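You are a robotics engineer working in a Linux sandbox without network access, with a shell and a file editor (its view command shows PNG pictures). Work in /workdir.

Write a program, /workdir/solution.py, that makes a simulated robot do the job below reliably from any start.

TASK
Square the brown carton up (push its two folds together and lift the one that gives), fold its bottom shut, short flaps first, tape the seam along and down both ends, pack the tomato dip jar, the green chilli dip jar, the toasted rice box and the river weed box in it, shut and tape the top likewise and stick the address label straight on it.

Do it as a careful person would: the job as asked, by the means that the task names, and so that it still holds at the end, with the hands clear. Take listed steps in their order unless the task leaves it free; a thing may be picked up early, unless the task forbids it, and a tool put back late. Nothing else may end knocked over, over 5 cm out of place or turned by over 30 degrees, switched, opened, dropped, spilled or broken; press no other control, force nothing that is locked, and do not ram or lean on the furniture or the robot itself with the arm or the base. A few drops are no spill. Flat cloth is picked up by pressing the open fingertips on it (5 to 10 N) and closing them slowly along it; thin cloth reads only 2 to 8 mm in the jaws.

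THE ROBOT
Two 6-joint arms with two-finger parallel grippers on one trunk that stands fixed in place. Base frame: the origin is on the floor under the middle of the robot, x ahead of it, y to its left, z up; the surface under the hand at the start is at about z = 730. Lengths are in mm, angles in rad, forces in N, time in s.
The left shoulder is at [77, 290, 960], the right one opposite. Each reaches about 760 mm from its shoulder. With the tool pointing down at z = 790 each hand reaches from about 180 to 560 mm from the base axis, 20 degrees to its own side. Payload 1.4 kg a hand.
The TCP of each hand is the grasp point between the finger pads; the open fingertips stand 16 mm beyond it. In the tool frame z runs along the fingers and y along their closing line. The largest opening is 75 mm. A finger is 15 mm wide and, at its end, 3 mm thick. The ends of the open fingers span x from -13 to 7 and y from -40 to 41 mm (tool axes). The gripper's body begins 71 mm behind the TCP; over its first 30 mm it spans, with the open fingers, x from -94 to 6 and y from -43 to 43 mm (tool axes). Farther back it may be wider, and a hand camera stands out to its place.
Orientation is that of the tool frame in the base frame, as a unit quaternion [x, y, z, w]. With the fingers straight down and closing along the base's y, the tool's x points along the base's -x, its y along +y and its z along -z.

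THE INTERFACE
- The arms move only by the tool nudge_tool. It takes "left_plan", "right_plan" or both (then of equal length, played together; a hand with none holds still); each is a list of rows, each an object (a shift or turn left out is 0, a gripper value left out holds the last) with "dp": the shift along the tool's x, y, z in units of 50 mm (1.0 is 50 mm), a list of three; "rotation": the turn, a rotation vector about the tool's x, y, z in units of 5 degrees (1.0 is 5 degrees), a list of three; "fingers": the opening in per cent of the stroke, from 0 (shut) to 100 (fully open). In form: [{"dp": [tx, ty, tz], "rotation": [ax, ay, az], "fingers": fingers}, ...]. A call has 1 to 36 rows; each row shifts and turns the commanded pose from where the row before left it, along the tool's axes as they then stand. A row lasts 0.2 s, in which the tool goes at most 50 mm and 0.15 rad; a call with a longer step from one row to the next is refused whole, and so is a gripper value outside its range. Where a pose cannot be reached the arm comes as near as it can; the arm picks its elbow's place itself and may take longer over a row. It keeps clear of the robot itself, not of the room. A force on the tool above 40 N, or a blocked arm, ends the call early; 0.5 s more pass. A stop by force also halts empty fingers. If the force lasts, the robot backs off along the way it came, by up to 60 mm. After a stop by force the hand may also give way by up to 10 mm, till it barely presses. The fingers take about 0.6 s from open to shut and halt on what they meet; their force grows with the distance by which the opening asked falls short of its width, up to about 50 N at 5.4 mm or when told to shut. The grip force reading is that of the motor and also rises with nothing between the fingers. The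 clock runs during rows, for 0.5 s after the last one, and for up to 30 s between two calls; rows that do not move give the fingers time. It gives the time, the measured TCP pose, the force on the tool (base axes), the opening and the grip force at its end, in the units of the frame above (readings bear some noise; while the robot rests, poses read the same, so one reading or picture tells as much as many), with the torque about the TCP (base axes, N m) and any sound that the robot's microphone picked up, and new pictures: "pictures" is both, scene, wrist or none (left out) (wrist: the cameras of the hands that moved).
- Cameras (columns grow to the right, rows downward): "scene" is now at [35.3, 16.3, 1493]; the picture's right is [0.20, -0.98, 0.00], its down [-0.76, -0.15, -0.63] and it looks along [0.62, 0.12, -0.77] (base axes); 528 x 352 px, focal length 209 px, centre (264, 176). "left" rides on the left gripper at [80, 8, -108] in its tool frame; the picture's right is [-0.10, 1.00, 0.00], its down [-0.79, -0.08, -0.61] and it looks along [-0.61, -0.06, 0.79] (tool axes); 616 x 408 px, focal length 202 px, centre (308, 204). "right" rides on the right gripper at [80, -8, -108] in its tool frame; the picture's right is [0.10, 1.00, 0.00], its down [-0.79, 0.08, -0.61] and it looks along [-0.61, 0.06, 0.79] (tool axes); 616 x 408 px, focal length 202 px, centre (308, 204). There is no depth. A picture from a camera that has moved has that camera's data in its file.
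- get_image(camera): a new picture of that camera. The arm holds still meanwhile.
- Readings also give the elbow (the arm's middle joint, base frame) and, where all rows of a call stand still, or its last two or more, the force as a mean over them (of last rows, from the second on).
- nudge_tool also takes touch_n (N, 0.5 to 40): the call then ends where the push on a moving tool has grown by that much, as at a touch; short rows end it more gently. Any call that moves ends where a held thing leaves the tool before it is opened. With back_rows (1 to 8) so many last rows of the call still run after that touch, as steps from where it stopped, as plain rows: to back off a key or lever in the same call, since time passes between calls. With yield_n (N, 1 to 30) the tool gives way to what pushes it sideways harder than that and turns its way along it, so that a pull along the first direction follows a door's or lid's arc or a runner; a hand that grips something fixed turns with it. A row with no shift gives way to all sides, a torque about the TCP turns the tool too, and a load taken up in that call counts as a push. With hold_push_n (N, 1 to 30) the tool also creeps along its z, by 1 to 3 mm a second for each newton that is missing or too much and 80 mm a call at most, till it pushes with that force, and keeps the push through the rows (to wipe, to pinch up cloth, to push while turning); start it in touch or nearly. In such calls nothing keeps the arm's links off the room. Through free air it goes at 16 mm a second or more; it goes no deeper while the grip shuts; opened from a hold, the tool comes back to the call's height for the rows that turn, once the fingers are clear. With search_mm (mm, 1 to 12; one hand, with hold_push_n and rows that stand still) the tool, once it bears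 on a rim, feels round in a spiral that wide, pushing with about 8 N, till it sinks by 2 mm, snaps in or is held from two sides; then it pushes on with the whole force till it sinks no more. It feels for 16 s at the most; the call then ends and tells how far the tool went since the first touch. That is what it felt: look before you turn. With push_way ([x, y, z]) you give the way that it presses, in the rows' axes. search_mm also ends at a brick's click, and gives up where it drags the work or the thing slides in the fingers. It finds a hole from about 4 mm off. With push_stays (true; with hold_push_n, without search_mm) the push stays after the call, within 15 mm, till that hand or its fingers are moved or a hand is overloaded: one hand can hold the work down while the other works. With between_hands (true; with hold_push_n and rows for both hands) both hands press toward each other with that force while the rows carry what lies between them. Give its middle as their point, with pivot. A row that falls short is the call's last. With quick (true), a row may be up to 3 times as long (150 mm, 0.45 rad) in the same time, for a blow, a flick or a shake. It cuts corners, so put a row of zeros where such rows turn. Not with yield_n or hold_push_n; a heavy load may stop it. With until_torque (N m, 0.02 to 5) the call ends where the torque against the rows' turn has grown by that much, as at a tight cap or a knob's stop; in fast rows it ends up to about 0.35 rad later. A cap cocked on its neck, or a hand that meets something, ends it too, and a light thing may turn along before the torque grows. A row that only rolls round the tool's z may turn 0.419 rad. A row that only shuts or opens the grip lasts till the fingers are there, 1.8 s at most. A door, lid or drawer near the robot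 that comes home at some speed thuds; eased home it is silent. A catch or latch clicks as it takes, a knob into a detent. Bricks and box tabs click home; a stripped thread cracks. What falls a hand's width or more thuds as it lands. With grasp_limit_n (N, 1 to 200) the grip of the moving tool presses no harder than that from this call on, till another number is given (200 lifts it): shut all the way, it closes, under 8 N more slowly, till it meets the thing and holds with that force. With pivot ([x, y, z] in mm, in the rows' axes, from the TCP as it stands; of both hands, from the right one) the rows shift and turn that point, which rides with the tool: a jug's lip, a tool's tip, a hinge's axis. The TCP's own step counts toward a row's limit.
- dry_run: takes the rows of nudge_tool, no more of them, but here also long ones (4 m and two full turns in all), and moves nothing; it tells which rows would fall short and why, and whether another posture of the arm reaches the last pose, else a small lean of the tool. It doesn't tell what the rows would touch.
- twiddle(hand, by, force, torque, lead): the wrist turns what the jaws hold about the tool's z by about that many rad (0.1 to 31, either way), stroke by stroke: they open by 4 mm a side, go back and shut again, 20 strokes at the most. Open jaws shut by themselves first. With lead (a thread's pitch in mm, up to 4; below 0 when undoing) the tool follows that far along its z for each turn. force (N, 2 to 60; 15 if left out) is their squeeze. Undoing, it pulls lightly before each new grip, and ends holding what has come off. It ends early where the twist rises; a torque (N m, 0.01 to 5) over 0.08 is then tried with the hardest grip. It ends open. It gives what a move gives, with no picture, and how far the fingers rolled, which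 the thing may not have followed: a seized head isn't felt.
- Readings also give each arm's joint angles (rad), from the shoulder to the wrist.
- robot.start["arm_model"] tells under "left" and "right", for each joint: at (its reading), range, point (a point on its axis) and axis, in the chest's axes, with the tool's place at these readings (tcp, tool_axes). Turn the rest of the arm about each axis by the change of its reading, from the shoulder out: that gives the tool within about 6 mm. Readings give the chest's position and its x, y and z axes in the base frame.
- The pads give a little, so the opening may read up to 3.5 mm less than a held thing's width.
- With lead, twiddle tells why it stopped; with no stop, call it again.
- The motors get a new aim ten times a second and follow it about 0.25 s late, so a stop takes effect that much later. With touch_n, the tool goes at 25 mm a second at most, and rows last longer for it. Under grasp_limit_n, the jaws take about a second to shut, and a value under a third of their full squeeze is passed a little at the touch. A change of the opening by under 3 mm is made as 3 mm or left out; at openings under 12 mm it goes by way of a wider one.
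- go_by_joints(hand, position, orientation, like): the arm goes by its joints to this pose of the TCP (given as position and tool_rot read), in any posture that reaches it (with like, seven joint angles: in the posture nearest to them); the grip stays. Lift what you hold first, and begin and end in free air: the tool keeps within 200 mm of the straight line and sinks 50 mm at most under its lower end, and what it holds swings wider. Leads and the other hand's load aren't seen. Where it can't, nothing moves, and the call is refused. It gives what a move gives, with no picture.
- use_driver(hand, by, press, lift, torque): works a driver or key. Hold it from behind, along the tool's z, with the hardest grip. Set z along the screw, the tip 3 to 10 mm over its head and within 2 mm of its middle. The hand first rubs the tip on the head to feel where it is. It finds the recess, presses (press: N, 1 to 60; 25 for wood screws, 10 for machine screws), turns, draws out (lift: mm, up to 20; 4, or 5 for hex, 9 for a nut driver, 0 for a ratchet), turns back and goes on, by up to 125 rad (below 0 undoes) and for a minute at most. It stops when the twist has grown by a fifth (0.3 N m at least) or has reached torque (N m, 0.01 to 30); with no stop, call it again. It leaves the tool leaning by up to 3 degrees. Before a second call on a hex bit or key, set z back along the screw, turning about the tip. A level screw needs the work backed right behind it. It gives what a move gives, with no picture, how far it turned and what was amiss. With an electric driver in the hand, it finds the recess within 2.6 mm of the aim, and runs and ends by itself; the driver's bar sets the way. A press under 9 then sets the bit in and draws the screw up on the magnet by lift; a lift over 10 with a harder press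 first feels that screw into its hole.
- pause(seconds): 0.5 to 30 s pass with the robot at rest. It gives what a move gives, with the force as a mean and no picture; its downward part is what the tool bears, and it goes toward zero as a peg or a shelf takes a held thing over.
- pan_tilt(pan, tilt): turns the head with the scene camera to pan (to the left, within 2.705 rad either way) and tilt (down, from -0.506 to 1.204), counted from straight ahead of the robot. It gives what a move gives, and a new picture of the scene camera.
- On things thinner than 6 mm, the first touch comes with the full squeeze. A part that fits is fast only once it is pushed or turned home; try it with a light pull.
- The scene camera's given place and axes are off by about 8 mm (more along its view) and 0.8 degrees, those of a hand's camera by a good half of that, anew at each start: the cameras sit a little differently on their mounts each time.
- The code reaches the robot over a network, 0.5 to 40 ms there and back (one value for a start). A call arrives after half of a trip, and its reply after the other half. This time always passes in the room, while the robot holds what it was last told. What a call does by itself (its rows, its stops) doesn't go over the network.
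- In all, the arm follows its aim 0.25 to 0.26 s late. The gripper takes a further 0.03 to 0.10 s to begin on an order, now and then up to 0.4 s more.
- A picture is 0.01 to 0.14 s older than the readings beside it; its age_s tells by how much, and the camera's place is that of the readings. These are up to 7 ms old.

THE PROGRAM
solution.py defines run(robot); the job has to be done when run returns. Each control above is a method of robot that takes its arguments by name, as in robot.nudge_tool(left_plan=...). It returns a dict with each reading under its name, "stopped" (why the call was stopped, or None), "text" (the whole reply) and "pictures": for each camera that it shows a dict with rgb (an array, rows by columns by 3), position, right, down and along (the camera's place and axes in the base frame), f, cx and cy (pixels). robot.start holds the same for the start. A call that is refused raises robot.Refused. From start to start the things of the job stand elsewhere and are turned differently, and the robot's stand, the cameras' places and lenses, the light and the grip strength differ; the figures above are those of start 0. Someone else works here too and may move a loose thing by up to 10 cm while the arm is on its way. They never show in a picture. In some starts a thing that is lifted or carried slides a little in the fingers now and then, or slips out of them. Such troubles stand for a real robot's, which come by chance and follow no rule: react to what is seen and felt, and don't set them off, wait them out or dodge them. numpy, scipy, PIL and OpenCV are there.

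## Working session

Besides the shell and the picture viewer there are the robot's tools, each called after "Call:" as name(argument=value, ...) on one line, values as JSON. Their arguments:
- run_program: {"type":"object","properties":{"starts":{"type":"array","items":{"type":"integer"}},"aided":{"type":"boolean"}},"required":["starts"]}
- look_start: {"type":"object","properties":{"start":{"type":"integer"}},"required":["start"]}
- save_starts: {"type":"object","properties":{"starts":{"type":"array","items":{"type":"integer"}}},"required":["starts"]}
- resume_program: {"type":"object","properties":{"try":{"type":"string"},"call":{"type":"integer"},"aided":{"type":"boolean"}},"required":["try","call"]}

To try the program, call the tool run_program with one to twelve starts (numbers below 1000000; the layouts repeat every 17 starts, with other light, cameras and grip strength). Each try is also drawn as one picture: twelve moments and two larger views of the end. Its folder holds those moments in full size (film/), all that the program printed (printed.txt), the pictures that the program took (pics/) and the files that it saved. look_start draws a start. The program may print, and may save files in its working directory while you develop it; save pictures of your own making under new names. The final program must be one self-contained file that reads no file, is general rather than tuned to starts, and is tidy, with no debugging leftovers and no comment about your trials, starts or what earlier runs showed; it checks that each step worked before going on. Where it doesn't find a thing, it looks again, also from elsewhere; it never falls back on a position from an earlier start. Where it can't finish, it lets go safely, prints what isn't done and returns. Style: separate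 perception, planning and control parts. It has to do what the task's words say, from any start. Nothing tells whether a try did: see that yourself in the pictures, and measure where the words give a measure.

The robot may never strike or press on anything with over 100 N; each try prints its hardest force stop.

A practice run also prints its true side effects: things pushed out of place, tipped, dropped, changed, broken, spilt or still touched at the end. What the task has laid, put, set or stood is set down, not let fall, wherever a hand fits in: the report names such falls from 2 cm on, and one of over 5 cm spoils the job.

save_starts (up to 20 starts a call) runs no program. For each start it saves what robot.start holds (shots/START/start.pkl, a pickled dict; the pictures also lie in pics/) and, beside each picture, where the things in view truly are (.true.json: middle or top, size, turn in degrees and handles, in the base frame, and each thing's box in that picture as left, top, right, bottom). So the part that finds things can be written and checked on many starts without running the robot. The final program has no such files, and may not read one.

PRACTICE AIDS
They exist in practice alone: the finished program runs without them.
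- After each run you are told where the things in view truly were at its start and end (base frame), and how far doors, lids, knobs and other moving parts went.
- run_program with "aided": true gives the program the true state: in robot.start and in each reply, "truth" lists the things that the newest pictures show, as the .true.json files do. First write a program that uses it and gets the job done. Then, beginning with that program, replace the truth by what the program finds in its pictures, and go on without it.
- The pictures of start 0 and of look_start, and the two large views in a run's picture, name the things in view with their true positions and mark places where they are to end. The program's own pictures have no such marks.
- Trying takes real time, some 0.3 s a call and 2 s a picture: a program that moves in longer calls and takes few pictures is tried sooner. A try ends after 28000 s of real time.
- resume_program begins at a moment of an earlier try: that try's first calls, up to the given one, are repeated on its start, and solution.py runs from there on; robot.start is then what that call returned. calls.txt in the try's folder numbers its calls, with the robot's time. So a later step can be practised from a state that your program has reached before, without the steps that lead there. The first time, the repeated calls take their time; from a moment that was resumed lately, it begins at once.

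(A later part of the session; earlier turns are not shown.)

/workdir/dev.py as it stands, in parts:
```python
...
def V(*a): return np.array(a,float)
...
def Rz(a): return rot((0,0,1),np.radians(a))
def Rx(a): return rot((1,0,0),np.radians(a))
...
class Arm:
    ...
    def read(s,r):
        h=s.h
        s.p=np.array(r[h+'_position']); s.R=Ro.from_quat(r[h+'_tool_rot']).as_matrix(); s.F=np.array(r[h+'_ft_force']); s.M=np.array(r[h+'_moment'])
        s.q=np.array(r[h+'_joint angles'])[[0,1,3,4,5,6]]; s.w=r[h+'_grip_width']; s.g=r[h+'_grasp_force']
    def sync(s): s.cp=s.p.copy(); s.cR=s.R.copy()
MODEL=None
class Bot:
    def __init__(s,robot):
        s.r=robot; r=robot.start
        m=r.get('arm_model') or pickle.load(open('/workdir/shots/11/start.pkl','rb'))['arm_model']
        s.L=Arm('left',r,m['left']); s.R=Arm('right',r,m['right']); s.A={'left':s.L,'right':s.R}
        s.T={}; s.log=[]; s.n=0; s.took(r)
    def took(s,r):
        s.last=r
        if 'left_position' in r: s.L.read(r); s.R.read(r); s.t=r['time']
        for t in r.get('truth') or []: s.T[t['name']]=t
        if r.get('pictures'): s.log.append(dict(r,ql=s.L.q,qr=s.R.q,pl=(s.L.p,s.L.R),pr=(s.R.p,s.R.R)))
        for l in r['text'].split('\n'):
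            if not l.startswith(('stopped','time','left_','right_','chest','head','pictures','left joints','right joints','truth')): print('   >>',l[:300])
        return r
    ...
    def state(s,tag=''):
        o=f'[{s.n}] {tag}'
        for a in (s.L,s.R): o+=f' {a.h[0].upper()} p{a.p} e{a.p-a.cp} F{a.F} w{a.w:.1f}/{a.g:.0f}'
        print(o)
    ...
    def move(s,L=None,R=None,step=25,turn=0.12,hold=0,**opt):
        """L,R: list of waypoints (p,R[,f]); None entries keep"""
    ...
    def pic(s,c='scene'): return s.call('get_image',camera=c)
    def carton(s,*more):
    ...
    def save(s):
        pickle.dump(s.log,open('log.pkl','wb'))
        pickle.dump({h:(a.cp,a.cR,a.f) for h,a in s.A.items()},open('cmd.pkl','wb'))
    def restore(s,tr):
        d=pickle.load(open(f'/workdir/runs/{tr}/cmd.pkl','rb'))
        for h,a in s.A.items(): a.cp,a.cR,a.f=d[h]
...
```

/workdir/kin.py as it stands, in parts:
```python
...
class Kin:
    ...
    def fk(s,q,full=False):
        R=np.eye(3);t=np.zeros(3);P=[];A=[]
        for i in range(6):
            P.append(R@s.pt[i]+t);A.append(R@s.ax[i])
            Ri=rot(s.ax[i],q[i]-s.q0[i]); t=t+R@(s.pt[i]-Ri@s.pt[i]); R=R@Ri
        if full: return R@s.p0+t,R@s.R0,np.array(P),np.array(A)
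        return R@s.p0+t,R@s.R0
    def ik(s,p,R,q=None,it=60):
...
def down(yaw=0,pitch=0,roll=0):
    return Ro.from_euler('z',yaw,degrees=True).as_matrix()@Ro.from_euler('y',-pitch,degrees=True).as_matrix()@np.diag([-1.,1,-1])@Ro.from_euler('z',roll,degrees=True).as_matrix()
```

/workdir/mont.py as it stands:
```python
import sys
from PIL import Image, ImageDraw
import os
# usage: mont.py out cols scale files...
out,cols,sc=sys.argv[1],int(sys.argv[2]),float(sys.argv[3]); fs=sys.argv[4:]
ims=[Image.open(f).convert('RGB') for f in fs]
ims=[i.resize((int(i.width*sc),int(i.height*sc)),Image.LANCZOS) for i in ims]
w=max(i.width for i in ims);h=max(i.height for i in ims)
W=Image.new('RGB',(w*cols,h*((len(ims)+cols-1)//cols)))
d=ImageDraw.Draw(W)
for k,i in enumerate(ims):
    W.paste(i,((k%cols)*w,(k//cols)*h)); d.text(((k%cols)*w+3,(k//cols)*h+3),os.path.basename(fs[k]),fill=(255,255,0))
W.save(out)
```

Call:
run_program(starts=[5], aided=true)

```text
start 5: the program ran to its end; ended at 18 s after 13 calls; force stops 0; side effects: carton is still touched; carton left is still touched; carton right is still touched; picture: runs/006_start5/film.png
truly, at the start (base frame, mm): brown carton middle [442.0, -131.0, 732.0], turned -83.0 degrees; tomato dip jar middle [474.0, 133.0, 763.0], turned -75.0 degrees; brown carton inside top [400.0, -136.0, 808.0], turned -83.0 degrees; green chilli dip jar middle [381.0, 132.0, 763.0], turned -157.0 degrees; toasted rice box middle [627.0, 25.0, 750.0], turned 73.0 degrees; river weed box middle [582.0, 121.0, 747.0], turned -123.0 degrees; address label middle [736.0, 132.0, 805.0], turned -97.0 degrees; brown carton left bottom flap middle [356.0, -112.0, 738.0], turned to 0.0 degrees (shut 90.0, open 0.0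); brown carton front bottom flap middle [356.0, -142.0, 732.0], turned to 0.0 degrees (shut 90.0, open 0.0); brown carton left wall middle [438.0, -101.0, 738.0], turned to 2.0 degrees (shut 90.0, open 0.0); brown carton back bottom flap middle [376.0, -291.0, 741.0], turned to 0.0 degrees (shut 90.0, open 0.0); black die middle [516.0, 440.0, 742.0], turned -90.0 degrees; brass die middle [516.0, 360.0, 742.0], turned -90.0 degrees; brown carton back wall middle [461.0, -280.0, 741.0], turned to 178.0 degrees (shut 90.0, open 0.0); brown carton left top flap middle [520.0, -91.0, 738.0], turned to 0.0 degrees (shut 90.0, open 0.0); brown carton front top flap middle [528.0, -120.0, 732.0], turned to 0.0 degrees (shut 90.0, open 0.0)
truly, at the end (base frame, mm): brown carton middle [443.0, -127.0, 732.0], turned -82.0 degrees; tomato dip jar middle [474.0, 133.0, 763.0], turned -75.0 degrees; brown carton inside top [402.0, -133.0, 809.0], turned -82.0 degrees; green chilli dip jar middle [381.0, 132.0, 763.0], turned -157.0 degrees; toasted rice box middle [627.0, 25.0, 750.0], turned 73.0 degrees; river weed box middle [582.0, 121.0, 747.0], turned -123.0 degrees; address label middle [736.0, 132.0, 805.0], turned -97.0 degrees; brown carton right wall middle [469.0, -305.0, 734.0], turned to 2.0 degrees (shut 90.0, open 0.0); brown carton left wall middle [439.0, -97.0, 738.0], turned to 2.0 degrees (shut 90.0, open 0.0); brown carton back wall middle [464.0, -275.0, 741.0], turned to 178.0 degrees (shut 90.0, open 0.0); brown carton right bottom flap middle [387.0, -316.0, 734.0], turned to -0.0 degrees (shut 90.0, open 0.0); brown carton left top flap middle [521.0, -85.0, 738.0], turned to 0.0 degrees (shut 90.0, open 0.0); brown carton left bottom flap middle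 [357.0, -108.0, 738.0], turned to 0.0 degrees (shut 90.0, open 0.0); red tape gun middle [566.0, -437.0, 759.0], turned -1.0 degrees; brown carton back bottom flap middle [379.0, -287.0, 741.0], turned to 0.0 degrees (shut 90.0, open 0.0); brown carton front top flap middle [529.0, -114.0, 732.0], turned to 0.0 degrees (shut 90.0, open 0.0)
truly, parts that move: brown carton left bottom flap turns from 90 (shut) to 0 (open) degrees: 0 at the start, 0 to 0 on the way, 0 at the end; brown carton front bottom flap turns from 90 (shut) to 0 (open) degrees: 0 at the start, 0 to 0 on the way, 0 at the end; brown carton left wall turns from 90 (shut) to 0 (open) degrees: 2 at the start, 2 to 2 on the way, 2 at the end; brown carton back bottom flap turns from 90 (shut) to 0 (open) degrees: 0 at the start, 0 to 0 on the way, 0 at the end; brown carton back wall turns from 90 (shut) to 0 (open) degrees: 178 at the start, 178 to 178 on the way, 178 at the end; brown carton left top flap turns from 90 (shut) to 0 (open) degrees: 0 at the start, 0 to 0 on the way, 0 at the end; brown carton front top flap turns from 90 (shut) to 0 (open) degrees: 0 at the start, 0 to 0 on the way, 0 at the end; brown carton back top flap turns from 90 (shut) to 0 (open) degrees: 0 at the start, 0 to 0 on the way, 0 at the end
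] w0.0/41 R p[ 471.6 -403.9  747.1] e[-2.   0.5 -1.4] F[-0.2  0.8  0. ] w0.0/42
[6]  L p[425.6 -12.7 750.4] e[ 0.7 -0.3  1. ] F[-2.1  0.9  1. ] w0.0/41 R p[ 470.6 -397.7  745.9] e[-2.  -1.2 -2.6] F[ 0.8 -1.5 -0.4] w0.0/41
   C[442.0, -130.0, 732.0] yaw-83.0 tilt0 Bb=0 Bt=0 Bw=178[461,-279,741] in[400.0, -136.0, 808.0] -83.0 Lb=0 Lt=0 Lw=2[438,-100,738] Rb=-0 Rw=2[465,-309,734] 
[7]  L p[425.9 -17.5 750.4] e[0.1 2.9 1. ] F[-1.3  1.7  1.2] w0.0/41 R p[ 471.  -393.6  746. ] e[-0.7 -5.1 -2.5] F[ 1.7 -1.6  0.1] w0.0/41
   C[442.0, -127.0, 732.0] yaw-82.0 tilt0 Bb=0 Bw=178[461,-276,741] Ft=0 in[400.0, -133.0, 808.0] -82.0 Lb=0 Lt=0 Lw=2[438,-97,738] Rb=-0 Rw=2[465,-306,734] 
[8]  L p[426.  -17.9 748.2] e[-0.8 10.4 -1.2] F[-2.2  4.   3.6] w0.0/42 R p[ 471.3 -392.4  746.4] e[  0.6 -11.8  -2.1] F[ 0.6 -3.7  0.7] w0.0/42
   C[442.0, -127.0, 732.0] yaw-82.0 tilt0 Bb=0 Bw=178[461,-276,741] Ft=0 in[400.0, -133.0, 809.0] -82.0 Lb=0 Lt=0 Lw=2[438,-97,738] Rb=-0 Rw=2[465,-306,734] 
[9]  L p[426.2 -18.8 748.6] e[-1.6 17.5 -0.8] F[-2.4  6.3  4.2] w0.0/42 R p[ 471.3 -391.4  746.7] e[  1.6 -18.8  -1.8] F[ 0.4 -4.9  1.5] w0.0/41
   C[442.0, -127.0, 732.0] yaw-82.0 tilt0 Bb=0 Bw=178[462,-276,741] Ft=0 in[400.0, -133.0, 809.0] -82.0 Lb=0 Lt=0 Lw=2[438,-97,738] Rb=-0 Rw=2[466,-306,734] 
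[10]  L p[426.3 -19.6 748.4] e[-2.5 24.6 -1. ] F[-3.2  8.9  7.9] w0.0/41 R p[ 471.4 -389.9  747. ] e[  2.7 -25.2  -1.5] F[ 0.4 -5.4  1.3] w0.0/41
   C[442.0, -127.0, 732.0] yaw-82.0 tilt0 Bb=0 Bw=178[462,-275,741] Ft=0 in[400.0, -132.0, 809.0] -82.0 Lb=0 Lt=0 Lw=2[438,-97,739] Rb=-0 Rw=2[466,-305,734] 
[11]  L p[426.7 -20.4 748.4] e[-3.  31.7 -1. ] F[-3.3 10.1  9.4] w0.0/42 R p[ 471.9 -388.8  747.3] e[  4.1 -32.   -1.2] F[ 1.3 -7.7  1.5] w0.0/41
   C[442.0, -127.0, 732.0] yaw-82.0 tilt0 Bb=0 Bw=178[462,-275,741] Ft=0 in[400.0, -132.0, 809.0] -82.0 Lb=0 Lt=0 Lw=2[438,-97,739] Rb=-0 Rw=2[466,-305,734] 
[12]  L p[426.7 -21.2 748.4] e[-4.  38.9 -1. ] F[-4.3 12.6 10.6] w0.0/41 R p[ 472.1 -387.5  747.4] e[  5.3 -38.7  -1.1] F[ 0.4 -7.2  2. ] w0.0/41
   C[442.0, -127.0, 732.0] yaw-82.0 tilt0 Bb=0 Bw=178[462,-275,741] Ft=0 in[401.0, -132.0, 809.0] -82.0 Lb=0 Lt=0 Lw=2[438,-97,739] Rb=-0 Rw=2[466,-305,734] 
[13]  L p[426.6 -22.  748.5] e[-5.1 46.  -0.9] F[-4.9 14.6 12.4] w0.0/41 R p[ 474.9 -386.1  748.3] e[  9.1 -45.2  -0.2] F[ 1.3 -8.6  0.5] w0.0/41
   C[443.0, -127.0, 732.0] yaw-82.0 tilt0 Bb=0 Bw=178[464,-275,741] Ft=0 in[402.0, -133.0, 809.0] -82.0 Lb=0 Lt=0 Lw=2[439,-97,738] Rb=-0 Rw=2[469,-305,734]
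```

```bash
cd /workdir; cat > x.py <<'E'
def main(b):
    b.restore('006_start5')
    u=Rz(-82)@V(1,0,0); n=V(0,0,1); w=np.cross(n,u)
    b.move(L=(b.L.cp-u*14,),R=(b.R.cp+u*14,)); b.state()
    p0=b.R.cp.copy()
    for a in (5,10,15,20,30,40,50,60,70,80,90):
        t=np.radians(a)
        b.move(R=(p0+n*150*np.sin(t)-u*150*(1-np.cos(t)),),step=5,pictures='scene'); b.state(a); b.carton()
E
cat kin.py dev.py x.py > solution.py
```

```text
(no output)
```

Call:
resume_program(try="006_start5", call=13, aided=true)

```text
start 5: the program ran to its end; ended at 36 s after 12 calls; force stops 0; side effects: carton left is still touched; carton right is still touched; picture: runs/007_start5/film.png
truly, at the start (base frame, mm): brown carton middle [442.0, -131.0, 732.0], turned -83.0 degrees; tomato dip jar middle [474.0, 133.0, 763.0], turned -75.0 degrees; brown carton inside top [400.0, -136.0, 808.0], turned -83.0 degrees; green chilli dip jar middle [381.0, 132.0, 763.0], turned -157.0 degrees; toasted rice box middle [627.0, 25.0, 750.0], turned 73.0 degrees; river weed box middle [582.0, 121.0, 747.0], turned -123.0 degrees; address label middle [736.0, 132.0, 805.0], turned -97.0 degrees; brown carton left bottom flap middle [356.0, -112.0, 738.0], turned to 0.0 degrees (shut 90.0, open 0.0); brown carton front bottom flap middle [356.0, -142.0, 732.0], turned to 0.0 degrees (shut 90.0, open 0.0); brown carton left wall middle [438.0, -101.0, 738.0], turned to 2.0 degrees (shut 90.0, open 0.0); brown carton back bottom flap middle [376.0, -291.0, 741.0], turned to 0.0 degrees (shut 90.0, open 0.0); black die middle [516.0, 440.0, 742.0], turned -90.0 degrees; brass die middle [516.0, 360.0, 742.0], turned -90.0 degrees; brown carton back wall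 middle [461.0, -280.0, 741.0], turned to 178.0 degrees (shut 90.0, open 0.0); brown carton left top flap middle [520.0, -91.0, 738.0], turned to 0.0 degrees (shut 90.0, open 0.0); brown carton front top flap middle [528.0, -120.0, 732.0], turned to 0.0 degrees (shut 90.0, open 0.0)
truly, at the end (base frame, mm): brown carton middle [461.0, -110.0, 786.0], turned -70.0 degrees; tomato dip jar middle [474.0, 133.0, 763.0], turned -75.0 degrees; brown carton inside top [406.0, -89.0, 851.0], turned -70.0 degrees; green chilli dip jar middle [381.0, 132.0, 763.0], turned -157.0 degrees; toasted rice box middle [627.0, 25.0, 750.0], turned 73.0 degrees; river weed box middle [582.0, 121.0, 747.0], turned -123.0 degrees; address label middle [736.0, 132.0, 805.0], turned -97.0 degrees; brown carton left wall middle [451.0, -83.0, 776.0], turned to 2.0 degrees (shut 90.0, open 0.0); brown carton right bottom flap middle [436.0, -283.0, 879.0], turned to -0.0 degrees (shut 90.0, open 0.0); brown carton left top flap middle [528.0, -54.0, 778.0], turned to 0.0 degrees (shut 90.0, open 0.0); brown carton back wall middle [503.0, -227.0, 871.0], turned to 178.0 degrees (shut 90.0, open 0.0); brown carton left bottom flap middle [374.0, -112.0, 775.0], turned to 0.0 degrees (shut 90.0, open 0.0); brown carton back bottom flap middle [423.0, -258.0, 869.0], turned to 0.0 degrees (shut 90.0, open 0.0); brown carton front top flap middle [542.0, -80.0, 788.0], turned to 0.0 degrees (shut 90.0, open 0.0); brown carton front bottom flap middle [380.0, -141.0, 785.0], turned to 0.0 degrees (shut 90.0, open 0.0); brown carton back top flap middle [584.0, -196.0, 873.0], turned to 0.0 degrees (shut 90.0, open 0.0)
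truly, parts that move: brown carton left bottom flap turns from 90 (shut) to 0 (open) degrees: 0 at the start, 0 to 0 on the way, 0 at the end; brown carton front bottom flap turns from 90 (shut) to 0 (open) degrees: 0 at the start, 0 to 0 on the way, 0 at the end; brown carton left wall turns from 90 (shut) to 0 (open) degrees: 2 at the start, 2 to 2 on the way, 2 at the end; brown carton back bottom flap turns from 90 (shut) to 0 (open) degrees: 0 at the start, 0 to 0 on the way, 0 at the end; brown carton back wall turns from 90 (shut) to 0 (open) degrees: 178 at the start, 178 to 178 on the way, 178 at the end; brown carton left top flap turns from 90 (shut) to 0 (open) degrees: 0 at the start, 0 to 0 on the way, 0 at the end; brown carton front top flap turns from 90 (shut) to 0 (open) degrees: 0 at the start, 0 to 0 on the way, 0 at the end; brown carton back top flap turns from 90 (shut) to 0 (open) degrees: 0 at the start, 0 to 0 on the way, 0 at the end
.7] w0.0/42
   C[443.0, -126.0, 742.0] yaw-82.0 tilt5 Bb=0 Bt=0 Bw=178[463,-274,764] Fb=0 Ft=0 in[400.0, -125.0, 818.0] -82.0 Lb=0 Lt=0 Lw=2[439,-96,745] 
[5] 20 L p[426.6 -20.9 748.7] e[-3.2 33.3 -0.7] F[-2.2  9.  10.9] w0.0/41 R p[ 475.8 -384.   794.9] e[  9.3 -38.2  -4.9] F[ 2.8 -7.6 -0.4] w0.0/41
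   C[444.0, -126.0, 745.0] yaw-82.0 tilt7 Bb=0 Bt=0 Bw=178[465,-272,773] Fb=0 Ft=0 in[400.0, -123.0, 821.0] -82.0 Lb=0 Lt=0 Lw=2[439,-96,748] 
[6] 30 L p[426.7 -20.9 748.7] e[-3.1 33.3 -0.7] F[-2.4  9.5  9.8] w0.0/41 R p[ 478.6 -378.5  820.5] e[ 13.6 -43.7  -3. ] F[-0.7 -6.8  0.2] w0.0/41
   C[445.0, -125.0, 753.0] yaw-81.0 tilt11 Bb=0 Bt=0 Bw=178[467,-268,791] Fb=0 Ft=0 in[400.0, -117.0, 828.0] -81.0 Lb=0 Lt=0 Lw=2[440,-95,753] 
[7] 40 L p[426.6 -20.9 748.6] e[-3.2 33.3 -0.8] F[-2.7  8.5  9.7] w0.0/42 R p[ 481.4 -370.7  844.5] e[ 18.5 -50.7  -0.4] F[ 1.7 -9.6  1.9] w0.0/41
   C[446.0, -124.0, 760.0] yaw-80.0 tilt15 Bb=0 Bt=0 Bw=178[469,-264,807] Fb=0 Ft=0 in[400.0, -111.0, 833.0] -80.0 Lb=0 Lt=0 Lw=2[440,-93,758] 
[8] 50 L p[426.7 -20.8 748.6] e[-3.1 33.4 -0.8] F[-2.2  9.   9.7] w0.0/41 R p[ 484.6 -361.8  866.9] e[ 24.3 -60.1   3.5] F[  2.7 -11.2   4.3] w0.0/41
   C[447.0, -122.0, 766.0] yaw-80.0 tilt19 Bb=0 Bt=0 Bw=178[471,-259,823] Fb=0 Ft=0 in[400.0, -105.0, 838.0] -80.0 Lb=0 Lt=0 Lw=2[441,-92,762] 
[9] 60 L p[426.7 -20.8 748.6] e[-3.1 33.4 -0.8] F[-2.1  9.3 10.5] w0.0/41 R p[ 488.6 -351.2  887.5] e[ 31.3 -70.7   9.1] F[  2.7 -13.2   5. ] w0.0/41
   C[448.0, -120.0, 772.0] yaw-79.0 tilt22 Bb=0 Bt=0 Bw=178[474,-253,836] Fb=0 Ft=0 in[400.0, -100.0, 842.0] -79.0 Lb=0 Lt=0 Lw=2[442,-90,766] 
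[10] 70 L p[426.7 -20.7 748.6] e[-3.1 33.5 -0.8] F[-2.2  8.5 11.3] w0.0/41 R p[ 492.4 -340.2  904.3] e[ 38.4 -83.2  14.8] F[  2.4 -15.8   6.5] w0.0/42
   C[449.0, -118.0, 776.0] yaw-78.0 tilt25 Bb=0 Bt=0 Bw=178[477,-247,848] Fb=0 Ft=0 in[400.0, -96.0, 845.0] -78.0 Lb=0 Lt=0 Lw=2[443,-88,770] 
[11] 80 L p[426.7 -20.7 748.6] e[-3.1 33.5 -0.8] F[-2.4 10.1  9.9] w0.0/40 R p[ 508.9 -325.2  922.5] e[ 58.4 -93.2  26.3] F[  4.2 -16.9   7.9] w0.0/42
   C[455.0, -115.0, 781.0] yaw-74.0 tilt28 Bb=0 Bt=0 Bw=178[489,-238,860] Fb=0 Ft=0 in[403.0, -92.0, 849.0] -74.0 Lb=0 Lt=0 Lw=2[446,-86,773] 
[12] 90 L p[426.7 -20.6 748.6] e[-3.1 33.6 -0.8] F[-1.4 10.3 11.1] w0.0/41 R p[ 527.2 -307.3  940. ] e[  80.3 -101.1   41.5] F[  5.7 -18.9  10.6] w0.0/41
   C[461.0, -110.0, 786.0] yaw-70.0 tilt31 Bb=0 Bt=0 Bw=178[503,-227,871] Fb=0 Ft=0 in[406.0, -89.0, 851.0] -70.0 Lb=0 Lt=0 Lw=2[451,-83,776]
```

```bash
cd /workdir; cat > x.py <<'E'
def main(b):
    u=Rz(-82)@V(1,0,0); n=V(0,0,1); w=np.cross(n,u)
    b.pic('left'); b.pic('right')
E
cat kin.py dev.py x.py > solution.py; cat runs/007_start5/calls.txt | head -30
```

```text
1 3.2 s nudge_tool
2 4.7 s nudge_tool
3 6.4 s nudge_tool
4 8.5 s nudge_tool
5 9.2 s nudge_tool
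6 10.3 s nudge_tool
7 11.5 s nudge_tool
8 12.6 s nudge_tool
9 13.7 s nudge_tool
10 14.9 s nudge_tool
11 16.0 s nudge_tool
12 17.2 s nudge_tool
13 18.4 s nudge_tool
14 19.1 s nudge_tool
15 20.2 s nudge_tool
16 21.4 s nudge_tool
17 22.5 s nudge_tool
18 23.6 s nudge_tool
19 25.4 s nudge_tool
20 27.1 s nudge_tool
21 28.8 s nudge_tool
22 30.6 s nudge_tool
23 32.3 s nudge_tool
24 34.0 s nudge_tool
25 35.8 s nudge_tool
```

Call:
resume_program(try="006_start5", call=13, aided=true)

```text
start 5: the program ran to its end; ended at 18 s after 2 calls; force stops 0; side effects: carton is still touched; carton left is still touched; carton right is still touched; picture: runs/008_start5/film.png
truly, at the start (base frame, mm): brown carton middle [442.0, -131.0, 732.0], turned -83.0 degrees; tomato dip jar middle [474.0, 133.0, 763.0], turned -75.0 degrees; brown carton inside top [400.0, -136.0, 808.0], turned -83.0 degrees; green chilli dip jar middle [381.0, 132.0, 763.0], turned -157.0 degrees; toasted rice box middle [627.0, 25.0, 750.0], turned 73.0 degrees; river weed box middle [582.0, 121.0, 747.0], turned -123.0 degrees; address label middle [736.0, 132.0, 805.0], turned -97.0 degrees; brown carton left bottom flap middle [356.0, -112.0, 738.0], turned to 0.0 degrees (shut 90.0, open 0.0); brown carton front bottom flap middle [356.0, -142.0, 732.0], turned to 0.0 degrees (shut 90.0, open 0.0); brown carton left wall middle [438.0, -101.0, 738.0], turned to 2.0 degrees (shut 90.0, open 0.0); brown carton back bottom flap middle [376.0, -291.0, 741.0], turned to 0.0 degrees (shut 90.0, open 0.0); black die middle [516.0, 440.0, 742.0], turned -90.0 degrees; brass die middle [516.0, 360.0, 742.0], turned -90.0 degrees; brown carton back wall middle [461.0,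 -280.0, 741.0], turned to 178.0 degrees (shut 90.0, open 0.0); brown carton left top flap middle [520.0, -91.0, 738.0], turned to 0.0 degrees (shut 90.0, open 0.0); brown carton front top flap middle [528.0, -120.0, 732.0], turned to 0.0 degrees (shut 90.0, open 0.0)
truly, at the end (base frame, mm): brown carton middle [443.0, -127.0, 732.0], turned -82.0 degrees; tomato dip jar middle [474.0, 133.0, 763.0], turned -75.0 degrees; brown carton inside top [402.0, -133.0, 809.0], turned -82.0 degrees; green chilli dip jar middle [381.0, 132.0, 763.0], turned -157.0 degrees; toasted rice box middle [627.0, 25.0, 750.0], turned 73.0 degrees; river weed box middle [582.0, 121.0, 747.0], turned -123.0 degrees; address label middle [736.0, 132.0, 805.0], turned -97.0 degrees; brown carton right wall middle [469.0, -305.0, 734.0], turned to 2.0 degrees (shut 90.0, open 0.0); brown carton left wall middle [439.0, -97.0, 738.0], turned to 2.0 degrees (shut 90.0, open 0.0); brown carton back wall middle [464.0, -275.0, 741.0], turned to 178.0 degrees (shut 90.0, open 0.0); brown carton right bottom flap middle [387.0, -316.0, 734.0], turned to -0.0 degrees (shut 90.0, open 0.0); brown carton left top flap middle [521.0, -85.0, 738.0], turned to 0.0 degrees (shut 90.0, open 0.0); brown carton left bottom flap middle [357.0, -108.0, 738.0], turned to 0.0 degrees (shut 90.0, open 0.0); red tape gun middle [566.0, -437.0, 759.0], turned -1.0 degrees; brown carton back bottom flap middle [379.0, -287.0, 741.0], turned to 0.0 degrees (shut 90.0, open 0.0); brown carton back top flap middle [550.0, -263.0, 741.0], turned to 0.0 degrees (shut 90.0, open 0.0)
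truly, parts that move: brown carton left bottom flap turns from 90 (shut) to 0 (open) degrees: 0 at the start, 0 to 0 on the way, 0 at the end; brown carton front bottom flap turns from 90 (shut) to 0 (open) degrees: 0 at the start, 0 to 0 on the way, 0 at the end; brown carton left wall turns from 90 (shut) to 0 (open) degrees: 2 at the start, 2 to 2 on the way, 2 at the end; brown carton back bottom flap turns from 90 (shut) to 0 (open) degrees: 0 at the start, 0 to 0 on the way, 0 at the end; brown carton back wall turns from 90 (shut) to 0 (open) degrees: 178 at the start, 178 to 178 on the way, 178 at the end; brown carton left top flap turns from 90 (shut) to 0 (open) degrees: 0 at the start, 0 to 0 on the way, 0 at the end; brown carton front top flap turns from 90 (shut) to 0 (open) degrees: 0 at the start, 0 to 0 on the way, 0 at the end; brown carton right wall turns from 90 (shut) to 0 (open) degrees: 2 at the start, 2 to 2 on the way, 2 at the end
   >> taken
   >> taken
```

```bash
cd /workdir; cat > crop.py <<'E'
import sys
from PIL import Image
# crop.py out scale file x0 y0 x1 y1 ...
out,sc=sys.argv[1],float(sys.argv[2]); a=sys.argv[3:]
ims=[]
for i in range(0,len(a),5):
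    im=Image.open(a[i]).convert('RGB').crop(tuple(map(int,a[i+1:i+5]))); ims.append(im.resize((int(im.width*sc),int(im.height*sc)),Image.BICUBIC))
W=Image.new('RGB',(sum(i.width for i in ims),max(i.height for i in ims)));x=0
for i in ims: W.paste(i,(x,0));x+=i.width
W.save(out)
E
d=$(ls -d runs/* | tail -1); ls $d/pics; python3 crop.py pics/a.png 3 $(ls $d/pics/*left.png|tail -1) 180 0 440 280 $(ls $d/pics/*right.png|tail -1) 180 0 440 280
```

```text
018_scene.json
018_scene.png
019_left.json
019_left.png
020_right.json
020_right.png
```

View /workdir/pics/a.png

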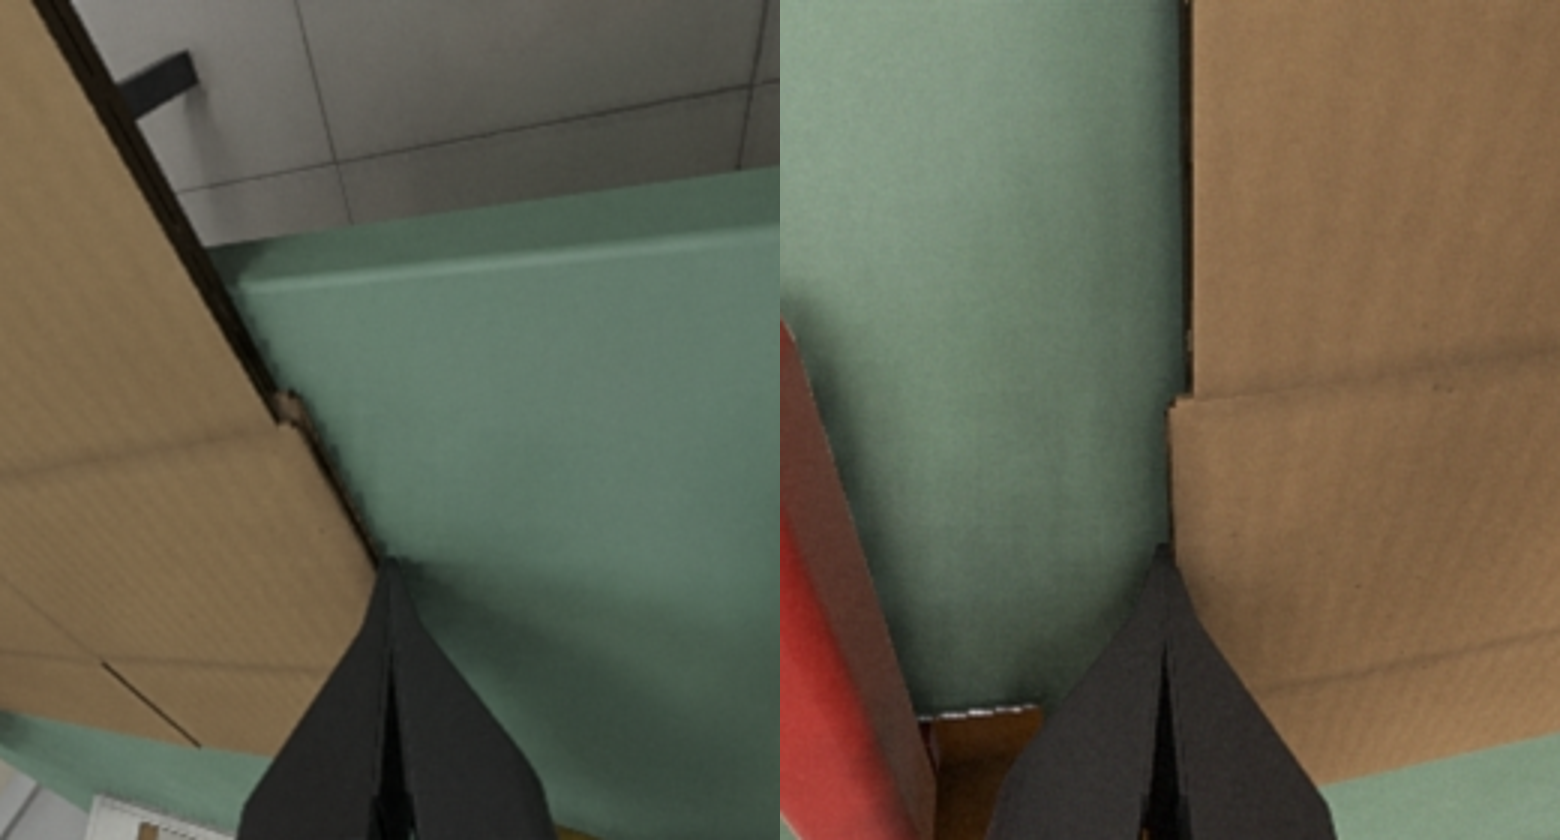

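```bash
cd /workdir; python3 - <<'E'
s=open('dev.py').read()
s=s.replace("s.T={}; s.log=[];","s.T={}; s.hist=[]; s.log=[];")
s=s.replace("s.R.read(r); s.t=r['time']","s.R.read(r); s.t=r['time']; s.hist.append({h:dict(cp=a.cp,cR=a.cR,p=a.p,R=a.R,q=a.q,F=a.F,M=a.M) for h,a in s.A.items()})")
s=s.replace("pickle.dump(s.log,open('log.pkl','wb'))","pickle.dump(s.log,open('log.pkl','wb')); pickle.dump(s.hist,open('hist.pkl','wb'))")
s=s.replace("('stopped','time',","('stopped','taken','time',")
open('dev.py','w').write(s)
E
cat > x.py <<'E'
def main(b):
    b.restore('006_start5')
    u=Rz(-82)@V(1,0,0); n=V(0,0,1); w=np.cross(n,u)
    for i in range(7):
        b.move(L=(b.L.cp+u*3,),R=(b.R.cp-u*12-w*4,),pictures='scene',step=4); b.state(); b.carton()
    for i in range(4):
        b.move(R=(b.R.cp+n*8,),pictures='scene',step=4); b.state(); b.carton()
E
cat kin.py dev.py x.py > solution.py
```

```text
(no output)
```

Call:
resume_program(try="006_start5", call=13, aided=true)

```text
start 5: the program ran to its end; ended at 31 s after 11 calls; force stops 0; side effects: carton is still touched; carton left is still touched; carton back is still touched; picture: runs/009_start5/film.png
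truly, at the start (base frame, mm): brown carton middle [442.0, -131.0, 732.0], turned -83.0 degrees; tomato dip jar middle [474.0, 133.0, 763.0], turned -75.0 degrees; brown carton inside top [400.0, -136.0, 808.0], turned -83.0 degrees; green chilli dip jar middle [381.0, 132.0, 763.0], turned -157.0 degrees; toasted rice box middle [627.0, 25.0, 750.0], turned 73.0 degrees; river weed box middle [582.0, 121.0, 747.0], turned -123.0 degrees; address label middle [736.0, 132.0, 805.0], turned -97.0 degrees; brown carton left bottom flap middle [356.0, -112.0, 738.0], turned to 0.0 degrees (shut 90.0, open 0.0); brown carton front bottom flap middle [356.0, -142.0, 732.0], turned to 0.0 degrees (shut 90.0, open 0.0); brown carton left wall middle [438.0, -101.0, 738.0], turned to 2.0 degrees (shut 90.0, open 0.0); brown carton back bottom flap middle [376.0, -291.0, 741.0], turned to 0.0 degrees (shut 90.0, open 0.0); black die middle [516.0, 440.0, 742.0], turned -90.0 degrees; brass die middle [516.0, 360.0, 742.0], turned -90.0 degrees; brown carton back wall middle [461.0, -280.0, 741.0], turned to 178.0 degrees (shut 90.0, open 0.0); brown carton left top flap middle [520.0, -91.0, 738.0], turned to 0.0 degrees (shut 90.0, open 0.0); brown carton front top flap middle [528.0, -120.0, 732.0], turned to 0.0 degrees (shut 90.0, open 0.0)
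truly, at the end (base frame, mm): brown carton middle [442.0, -126.0, 741.0], turned -83.0 degrees; tomato dip jar middle [474.0, 133.0, 763.0], turned -75.0 degrees; brown carton inside top [399.0, -125.0, 818.0], turned -83.0 degrees; green chilli dip jar middle [381.0, 132.0, 763.0], turned -157.0 degrees; toasted rice box middle [627.0, 25.0, 750.0], turned 73.0 degrees; river weed box middle [582.0, 121.0, 747.0], turned -123.0 degrees; address label middle [736.0, 132.0, 805.0], turned -97.0 degrees; brown carton left wall middle [438.0, -96.0, 745.0], turned to 2.0 degrees (shut 90.0, open 0.0); brown carton back wall middle [461.0, -274.0, 764.0], turned to 178.0 degrees (shut 90.0, open 0.0); brown carton right bottom flap middle [383.0, -314.0, 760.0], turned to -0.0 degrees (shut 90.0, open 0.0); brown carton left top flap middle [520.0, -86.0, 745.0], turned to 0.0 degrees (shut 90.0, open 0.0); brown carton left bottom flap middle [356.0, -106.0, 745.0], turned to 0.0 degrees (shut 90.0, open 0.0); red tape gun middle [566.0, -437.0, 759.0], turned -1.0 degrees; brown carton back bottom flap middle [375.0, -285.0, 764.0], turned to 0.0 degrees (shut 90.0, open 0.0); brown carton front bottom flap middle [356.0, -137.0, 741.0], turned to 0.0 degrees (shut 90.0, open 0.0); brown carton back top flap middle [546.0, -263.0, 764.0], turned to 0.0 degrees (shut 90.0, open 0.0)
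truly, parts that move: brown carton left bottom flap turns from 90 (shut) to 0 (open) degrees: 0 at the start, 0 to 0 on the way, 0 at the end; brown carton front bottom flap turns from 90 (shut) to 0 (open) degrees: 0 at the start, 0 to 0 on the way, 0 at the end; brown carton left wall turns from 90 (shut) to 0 (open) degrees: 2 at the start, 2 to 2 on the way, 2 at the end; brown carton back bottom flap turns from 90 (shut) to 0 (open) degrees: 0 at the start, 0 to 0 on the way, 0 at the end; brown carton back wall turns from 90 (shut) to 0 (open) degrees: 178 at the start, 178 to 178 on the way, 178 at the end; brown carton left top flap turns from 90 (shut) to 0 (open) degrees: 0 at the start, 0 to 0 on the way, 0 at the end; brown carton front top flap turns from 90 (shut) to 0 (open) degrees: 0 at the start, 0 to 0 on the way, 0 at the end; brown carton right wall turns from 90 (shut) to 0 (open) degrees: 2 at the start, 2 to 2 on the way, 2 at the end
,738] Rb=-0 Rw=2[469,-305,734] 
[4]  L p[426.6 -23.1 748.3] e[-6.8 56.8 -1.1] F[-5.3 16.  13.7] w0.0/41 R p[ 475.7 -379.8  751.6] e[ 32.4 -84.2   3.1] F[  0.9 -17.9   1.5] w0.0/41
   C[444.0, -127.0, 732.0] yaw-82.0 tilt0 Bb=0 Bt=0 Bw=178[465,-275,741] in[402.0, -132.0, 808.0] -82.0 Lb=0 Lt=0 Lw=2[439,-97,738] Rb=-0 Rw=2[469,-305,734] 
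[5]  L p[427.  -23.4 748.2] e[-6.8 59.5 -1.2] F[-4.5 16.4 14.6] w0.0/41 R p[ 475.6 -378.4  752.4] e[ 38.  -94.2   3.9] F[  2.9 -18.6   0.7] w0.0/41
   C[444.0, -127.0, 732.0] yaw-82.0 tilt0 Bb=0 Bt=0 Bw=178[465,-275,741] in[402.0, -132.0, 808.0] -82.0 Lb=0 Lt=0 Lw=2[439,-97,738] Rb=-0 Rw=2[469,-305,734] 
[6]  L p[427.  -23.7 748.2] e[-7.2 62.1 -1.2] F[-5.4 17.7 14.8] w0.0/41 R p[ 475.5 -376.8  753.1] e[  43.5 -103.9    4.6] F[  2.8 -22.4  -0.3] w0.0/41
   C[444.0, -126.0, 732.0] yaw-82.0 tilt0 Bb=0 Bt=0 Bw=178[465,-275,741] in[402.0, -132.0, 808.0] -82.0 Lb=0 Lt=0 Lw=2[439,-97,738] Rb=-0 Rw=2[469,-305,734] 
[7]  L p[427.  -23.9 748.2] e[-7.6 64.9 -1.2] F[-4.7 17.7 16.6] w0.0/41 R p[ 473.5 -375.1  753.6] e[  47.1 -113.5    5.1] F[  2.9 -23.7  -0.6] w0.0/41
   C[443.0, -126.0, 732.0] yaw-82.0 tilt0 Bb=0 Bt=0 Bw=178[463,-275,741] in[401.0, -132.0, 808.0] -82.0 Lb=0 Lt=0 Lw=2[439,-97,738] Rb=-0 Rw=2[467,-305,734] 
[8]  L p[427.  -23.9 748.2] e[-7.6 64.9 -1.2] F[-4.1 17.1 15.2] w0.0/41 R p[ 472.7 -375.1  761. ] e[  46.3 -113.5    4.5] F[  2.1 -23.3   0.3] w0.0/41
   C[443.0, -126.0, 734.0] yaw-82.0 tilt1 Bb=0 Bt=0 Bw=178[463,-275,746] in[401.0, -131.0, 811.0] -82.0 Lb=0 Lt=0 Lw=2[439,-97,740] Rb=-0 Rw=2[467,-305,740] 
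[9]  L p[427.  -23.9 748.2] e[-7.6 64.9 -1.2] F[-5.4 17.7 15.6] w0.0/41 R p[ 471.4 -374.5  769.5] e[  45.  -112.9    5. ] F[  2.  -22.1   0.7] w0.0/41
   C[443.0, -127.0, 736.0] yaw-82.0 tilt3 Bb=0 Bw=178[462,-275,752] Fb=0 in[400.0, -129.0, 813.0] -82.0 Lb=0 Lt=0 Lw=2[439,-96,741] Rb=-0 Rw=2[466,-305,747] 
[10]  L p[427.  -23.9 748.2] e[-7.6 64.9 -1.2] F[-5.  18.4 15.1] w0.0/41 R p[ 470.6 -374.5  776.7] e[  44.2 -112.9    4.2] F[  2.6 -22.1   1.3] w0.0/41
   C[442.0, -126.0, 738.0] yaw-83.0 tilt4 Bb=0 Bw=178[461,-274,757] Fb=0 in[400.0, -127.0, 815.0] -83.0 Lb=0 Lt=0 Lw=2[438,-96,743] Rb=-0 Rw=2[465,-305,753] 
[11]  L p[427.  -23.9 748.2] e[-7.6 64.9 -1.2] F[-5.3 17.8 16.5] w0.0/41 R p[ 469.7 -373.5  785.7] e[  43.3 -111.9    5.2] F[  0.9 -22.3   0.3] w0.0/41
   C[442.0, -126.0, 741.0] yaw-83.0 tilt5 Bb=0 Bw=178[461,-274,764] Fb=0 in[399.0, -125.0, 818.0] -83.0 Lb=0 Lt=0 Lw=2[438,-96,745] Rb=-0 Rw=2[465,-304,760]
```

```bash
cd /workdir; d=$(ls -d runs/* | tail -1); cat > stiff.py <<'E'
import pickle,sys,numpy as np
from kin import *
np.set_printoptions(precision=3,suppress=True,linewidth=200)
st=pickle.load(open('shots/5/start.pkl','rb'))
H=pickle.load(open(sys.argv[1]+'/hist.pkl','rb'))
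for h in ('left','right'):
    K=Kin(st['arm_model'][h]); X=[];Y=[]
    for r in H[1:]:
        a=r[h]; qc,_=K.ik(a['cp'],a['cR'],a['q']); qm,_=K.ik(a['p'],a['R'],a['q'])
        p,R,P,A=K.fk(qm,True); J=np.vstack([np.cross(A,p-P).T/1000,A.T])
        tau=J.T@np.r_[a['F'],a['M']]
        X.append(qm-qc);Y.append(tau)
    X=np.array(X);Y=np.array(Y)
    print(h,(X*Y).sum(0)/(X*X).sum(0)); print(X[[0,-1]],Y[[0,-1]])
E
python3 stiff.py $d
```

```text
left [79.412 73.09  61.244 10.956 11.295  9.067]
[[-0.052 -0.042  0.013  0.187  0.057 -0.034]
 [-0.063 -0.058  0.025  0.241  0.084 -0.038]] [[-4.498 -3.844  0.991  1.987  0.737 -0.35 ]
 [-4.976 -4.505  1.306  2.662  0.867 -0.336]]
right [ 78.303 143.436  72.372  11.145  10.788  10.24 ]
[[-0.06  -0.002 -0.031 -0.045  0.145 -0.056]
 [-0.115 -0.012 -0.033 -0.143  0.351 -0.11 ]] [[-4.39  -1.717 -1.995 -0.962  1.663 -0.499]
 [-8.93  -0.97  -1.915 -1.165  3.671 -1.142]]
```

```bash
cd /workdir
python3 - <<'E'
s=open('dev.py').read()
s=s.replace("    def sync(s):","""    def lean(s,p,R,F=(0,0,0),M=(0,0,0),at=None):
        q,e=s.K.ik(p,R,s.q)
        if e>3: print('   !! lean unreachable',p,round(e),np.round(q,2).tolist())
        _,_,P,A=s.K.fk(q,True); at=p if at is None else at
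        tau=np.cross(A,at-P)@np.asarray(F,float)/1000+A@np.asarray(M,float)
        return s.K.fk(q+tau/np.array([80,80,80,10.5,10.5,10.5]))
    def tip(s): return s.p+s.R[:,2]*16
    def sync(s):""")
open('dev.py','w').write(s)
E
cat > x.py <<'E'
def main(b):
    c=V(442,-131,730); u=Rz(-83)@V(1,0,0); n=V(0,0,1); w=np.cross(n,u)
    lf=c-u*105; rf=c+u*255
    RL=Rz(7)@Rx(-35)@down(0,0); RR=Rz(7)@Rx(28)@down(0,0)
    tip=lambda p,R: p-R[:,2]*16
    b.move(L=(tip(lf-u*10+n*120,RL),RL,0),R=(tip(rf+u*10+n*120,RR),RR,0),step=40)
    b.move(L=(tip(lf-u*10+n*15,RL),RL,0),R=(tip(rf+u*10+n*15,RR),RR,0)); b.state()
    b.move(L=(b.L.cp-n*45,),step=3,touch_n=3); b.state('touchL')
    b.move(R=(b.R.cp-n*45,),step=3,touch_n=3); b.state('touchR')
    print(b.L.tip(),b.R.tip())
    pl=b.L.p.copy(); pr=b.R.p+n*7
    b.move(R=(pr,RR))
    for i in range(4):
        pl=pl+u*3; pr=pr-u*3
        b.move(L=b.L.lean(pl,RL,-n*1),R=(pr,RR)); b.state()
    for F in (3,6,9,12,15,18,21,24,27):
        b.move(L=b.L.lean(pl,RL,u*F-n*1),R=b.R.lean(pr,RR,-u*F),step=5,pictures='scene' if F>3 else 'both'); b.state(F); b.carton()
E
cat kin.py dev.py x.py > solution.py
```

```text
(no output)
```

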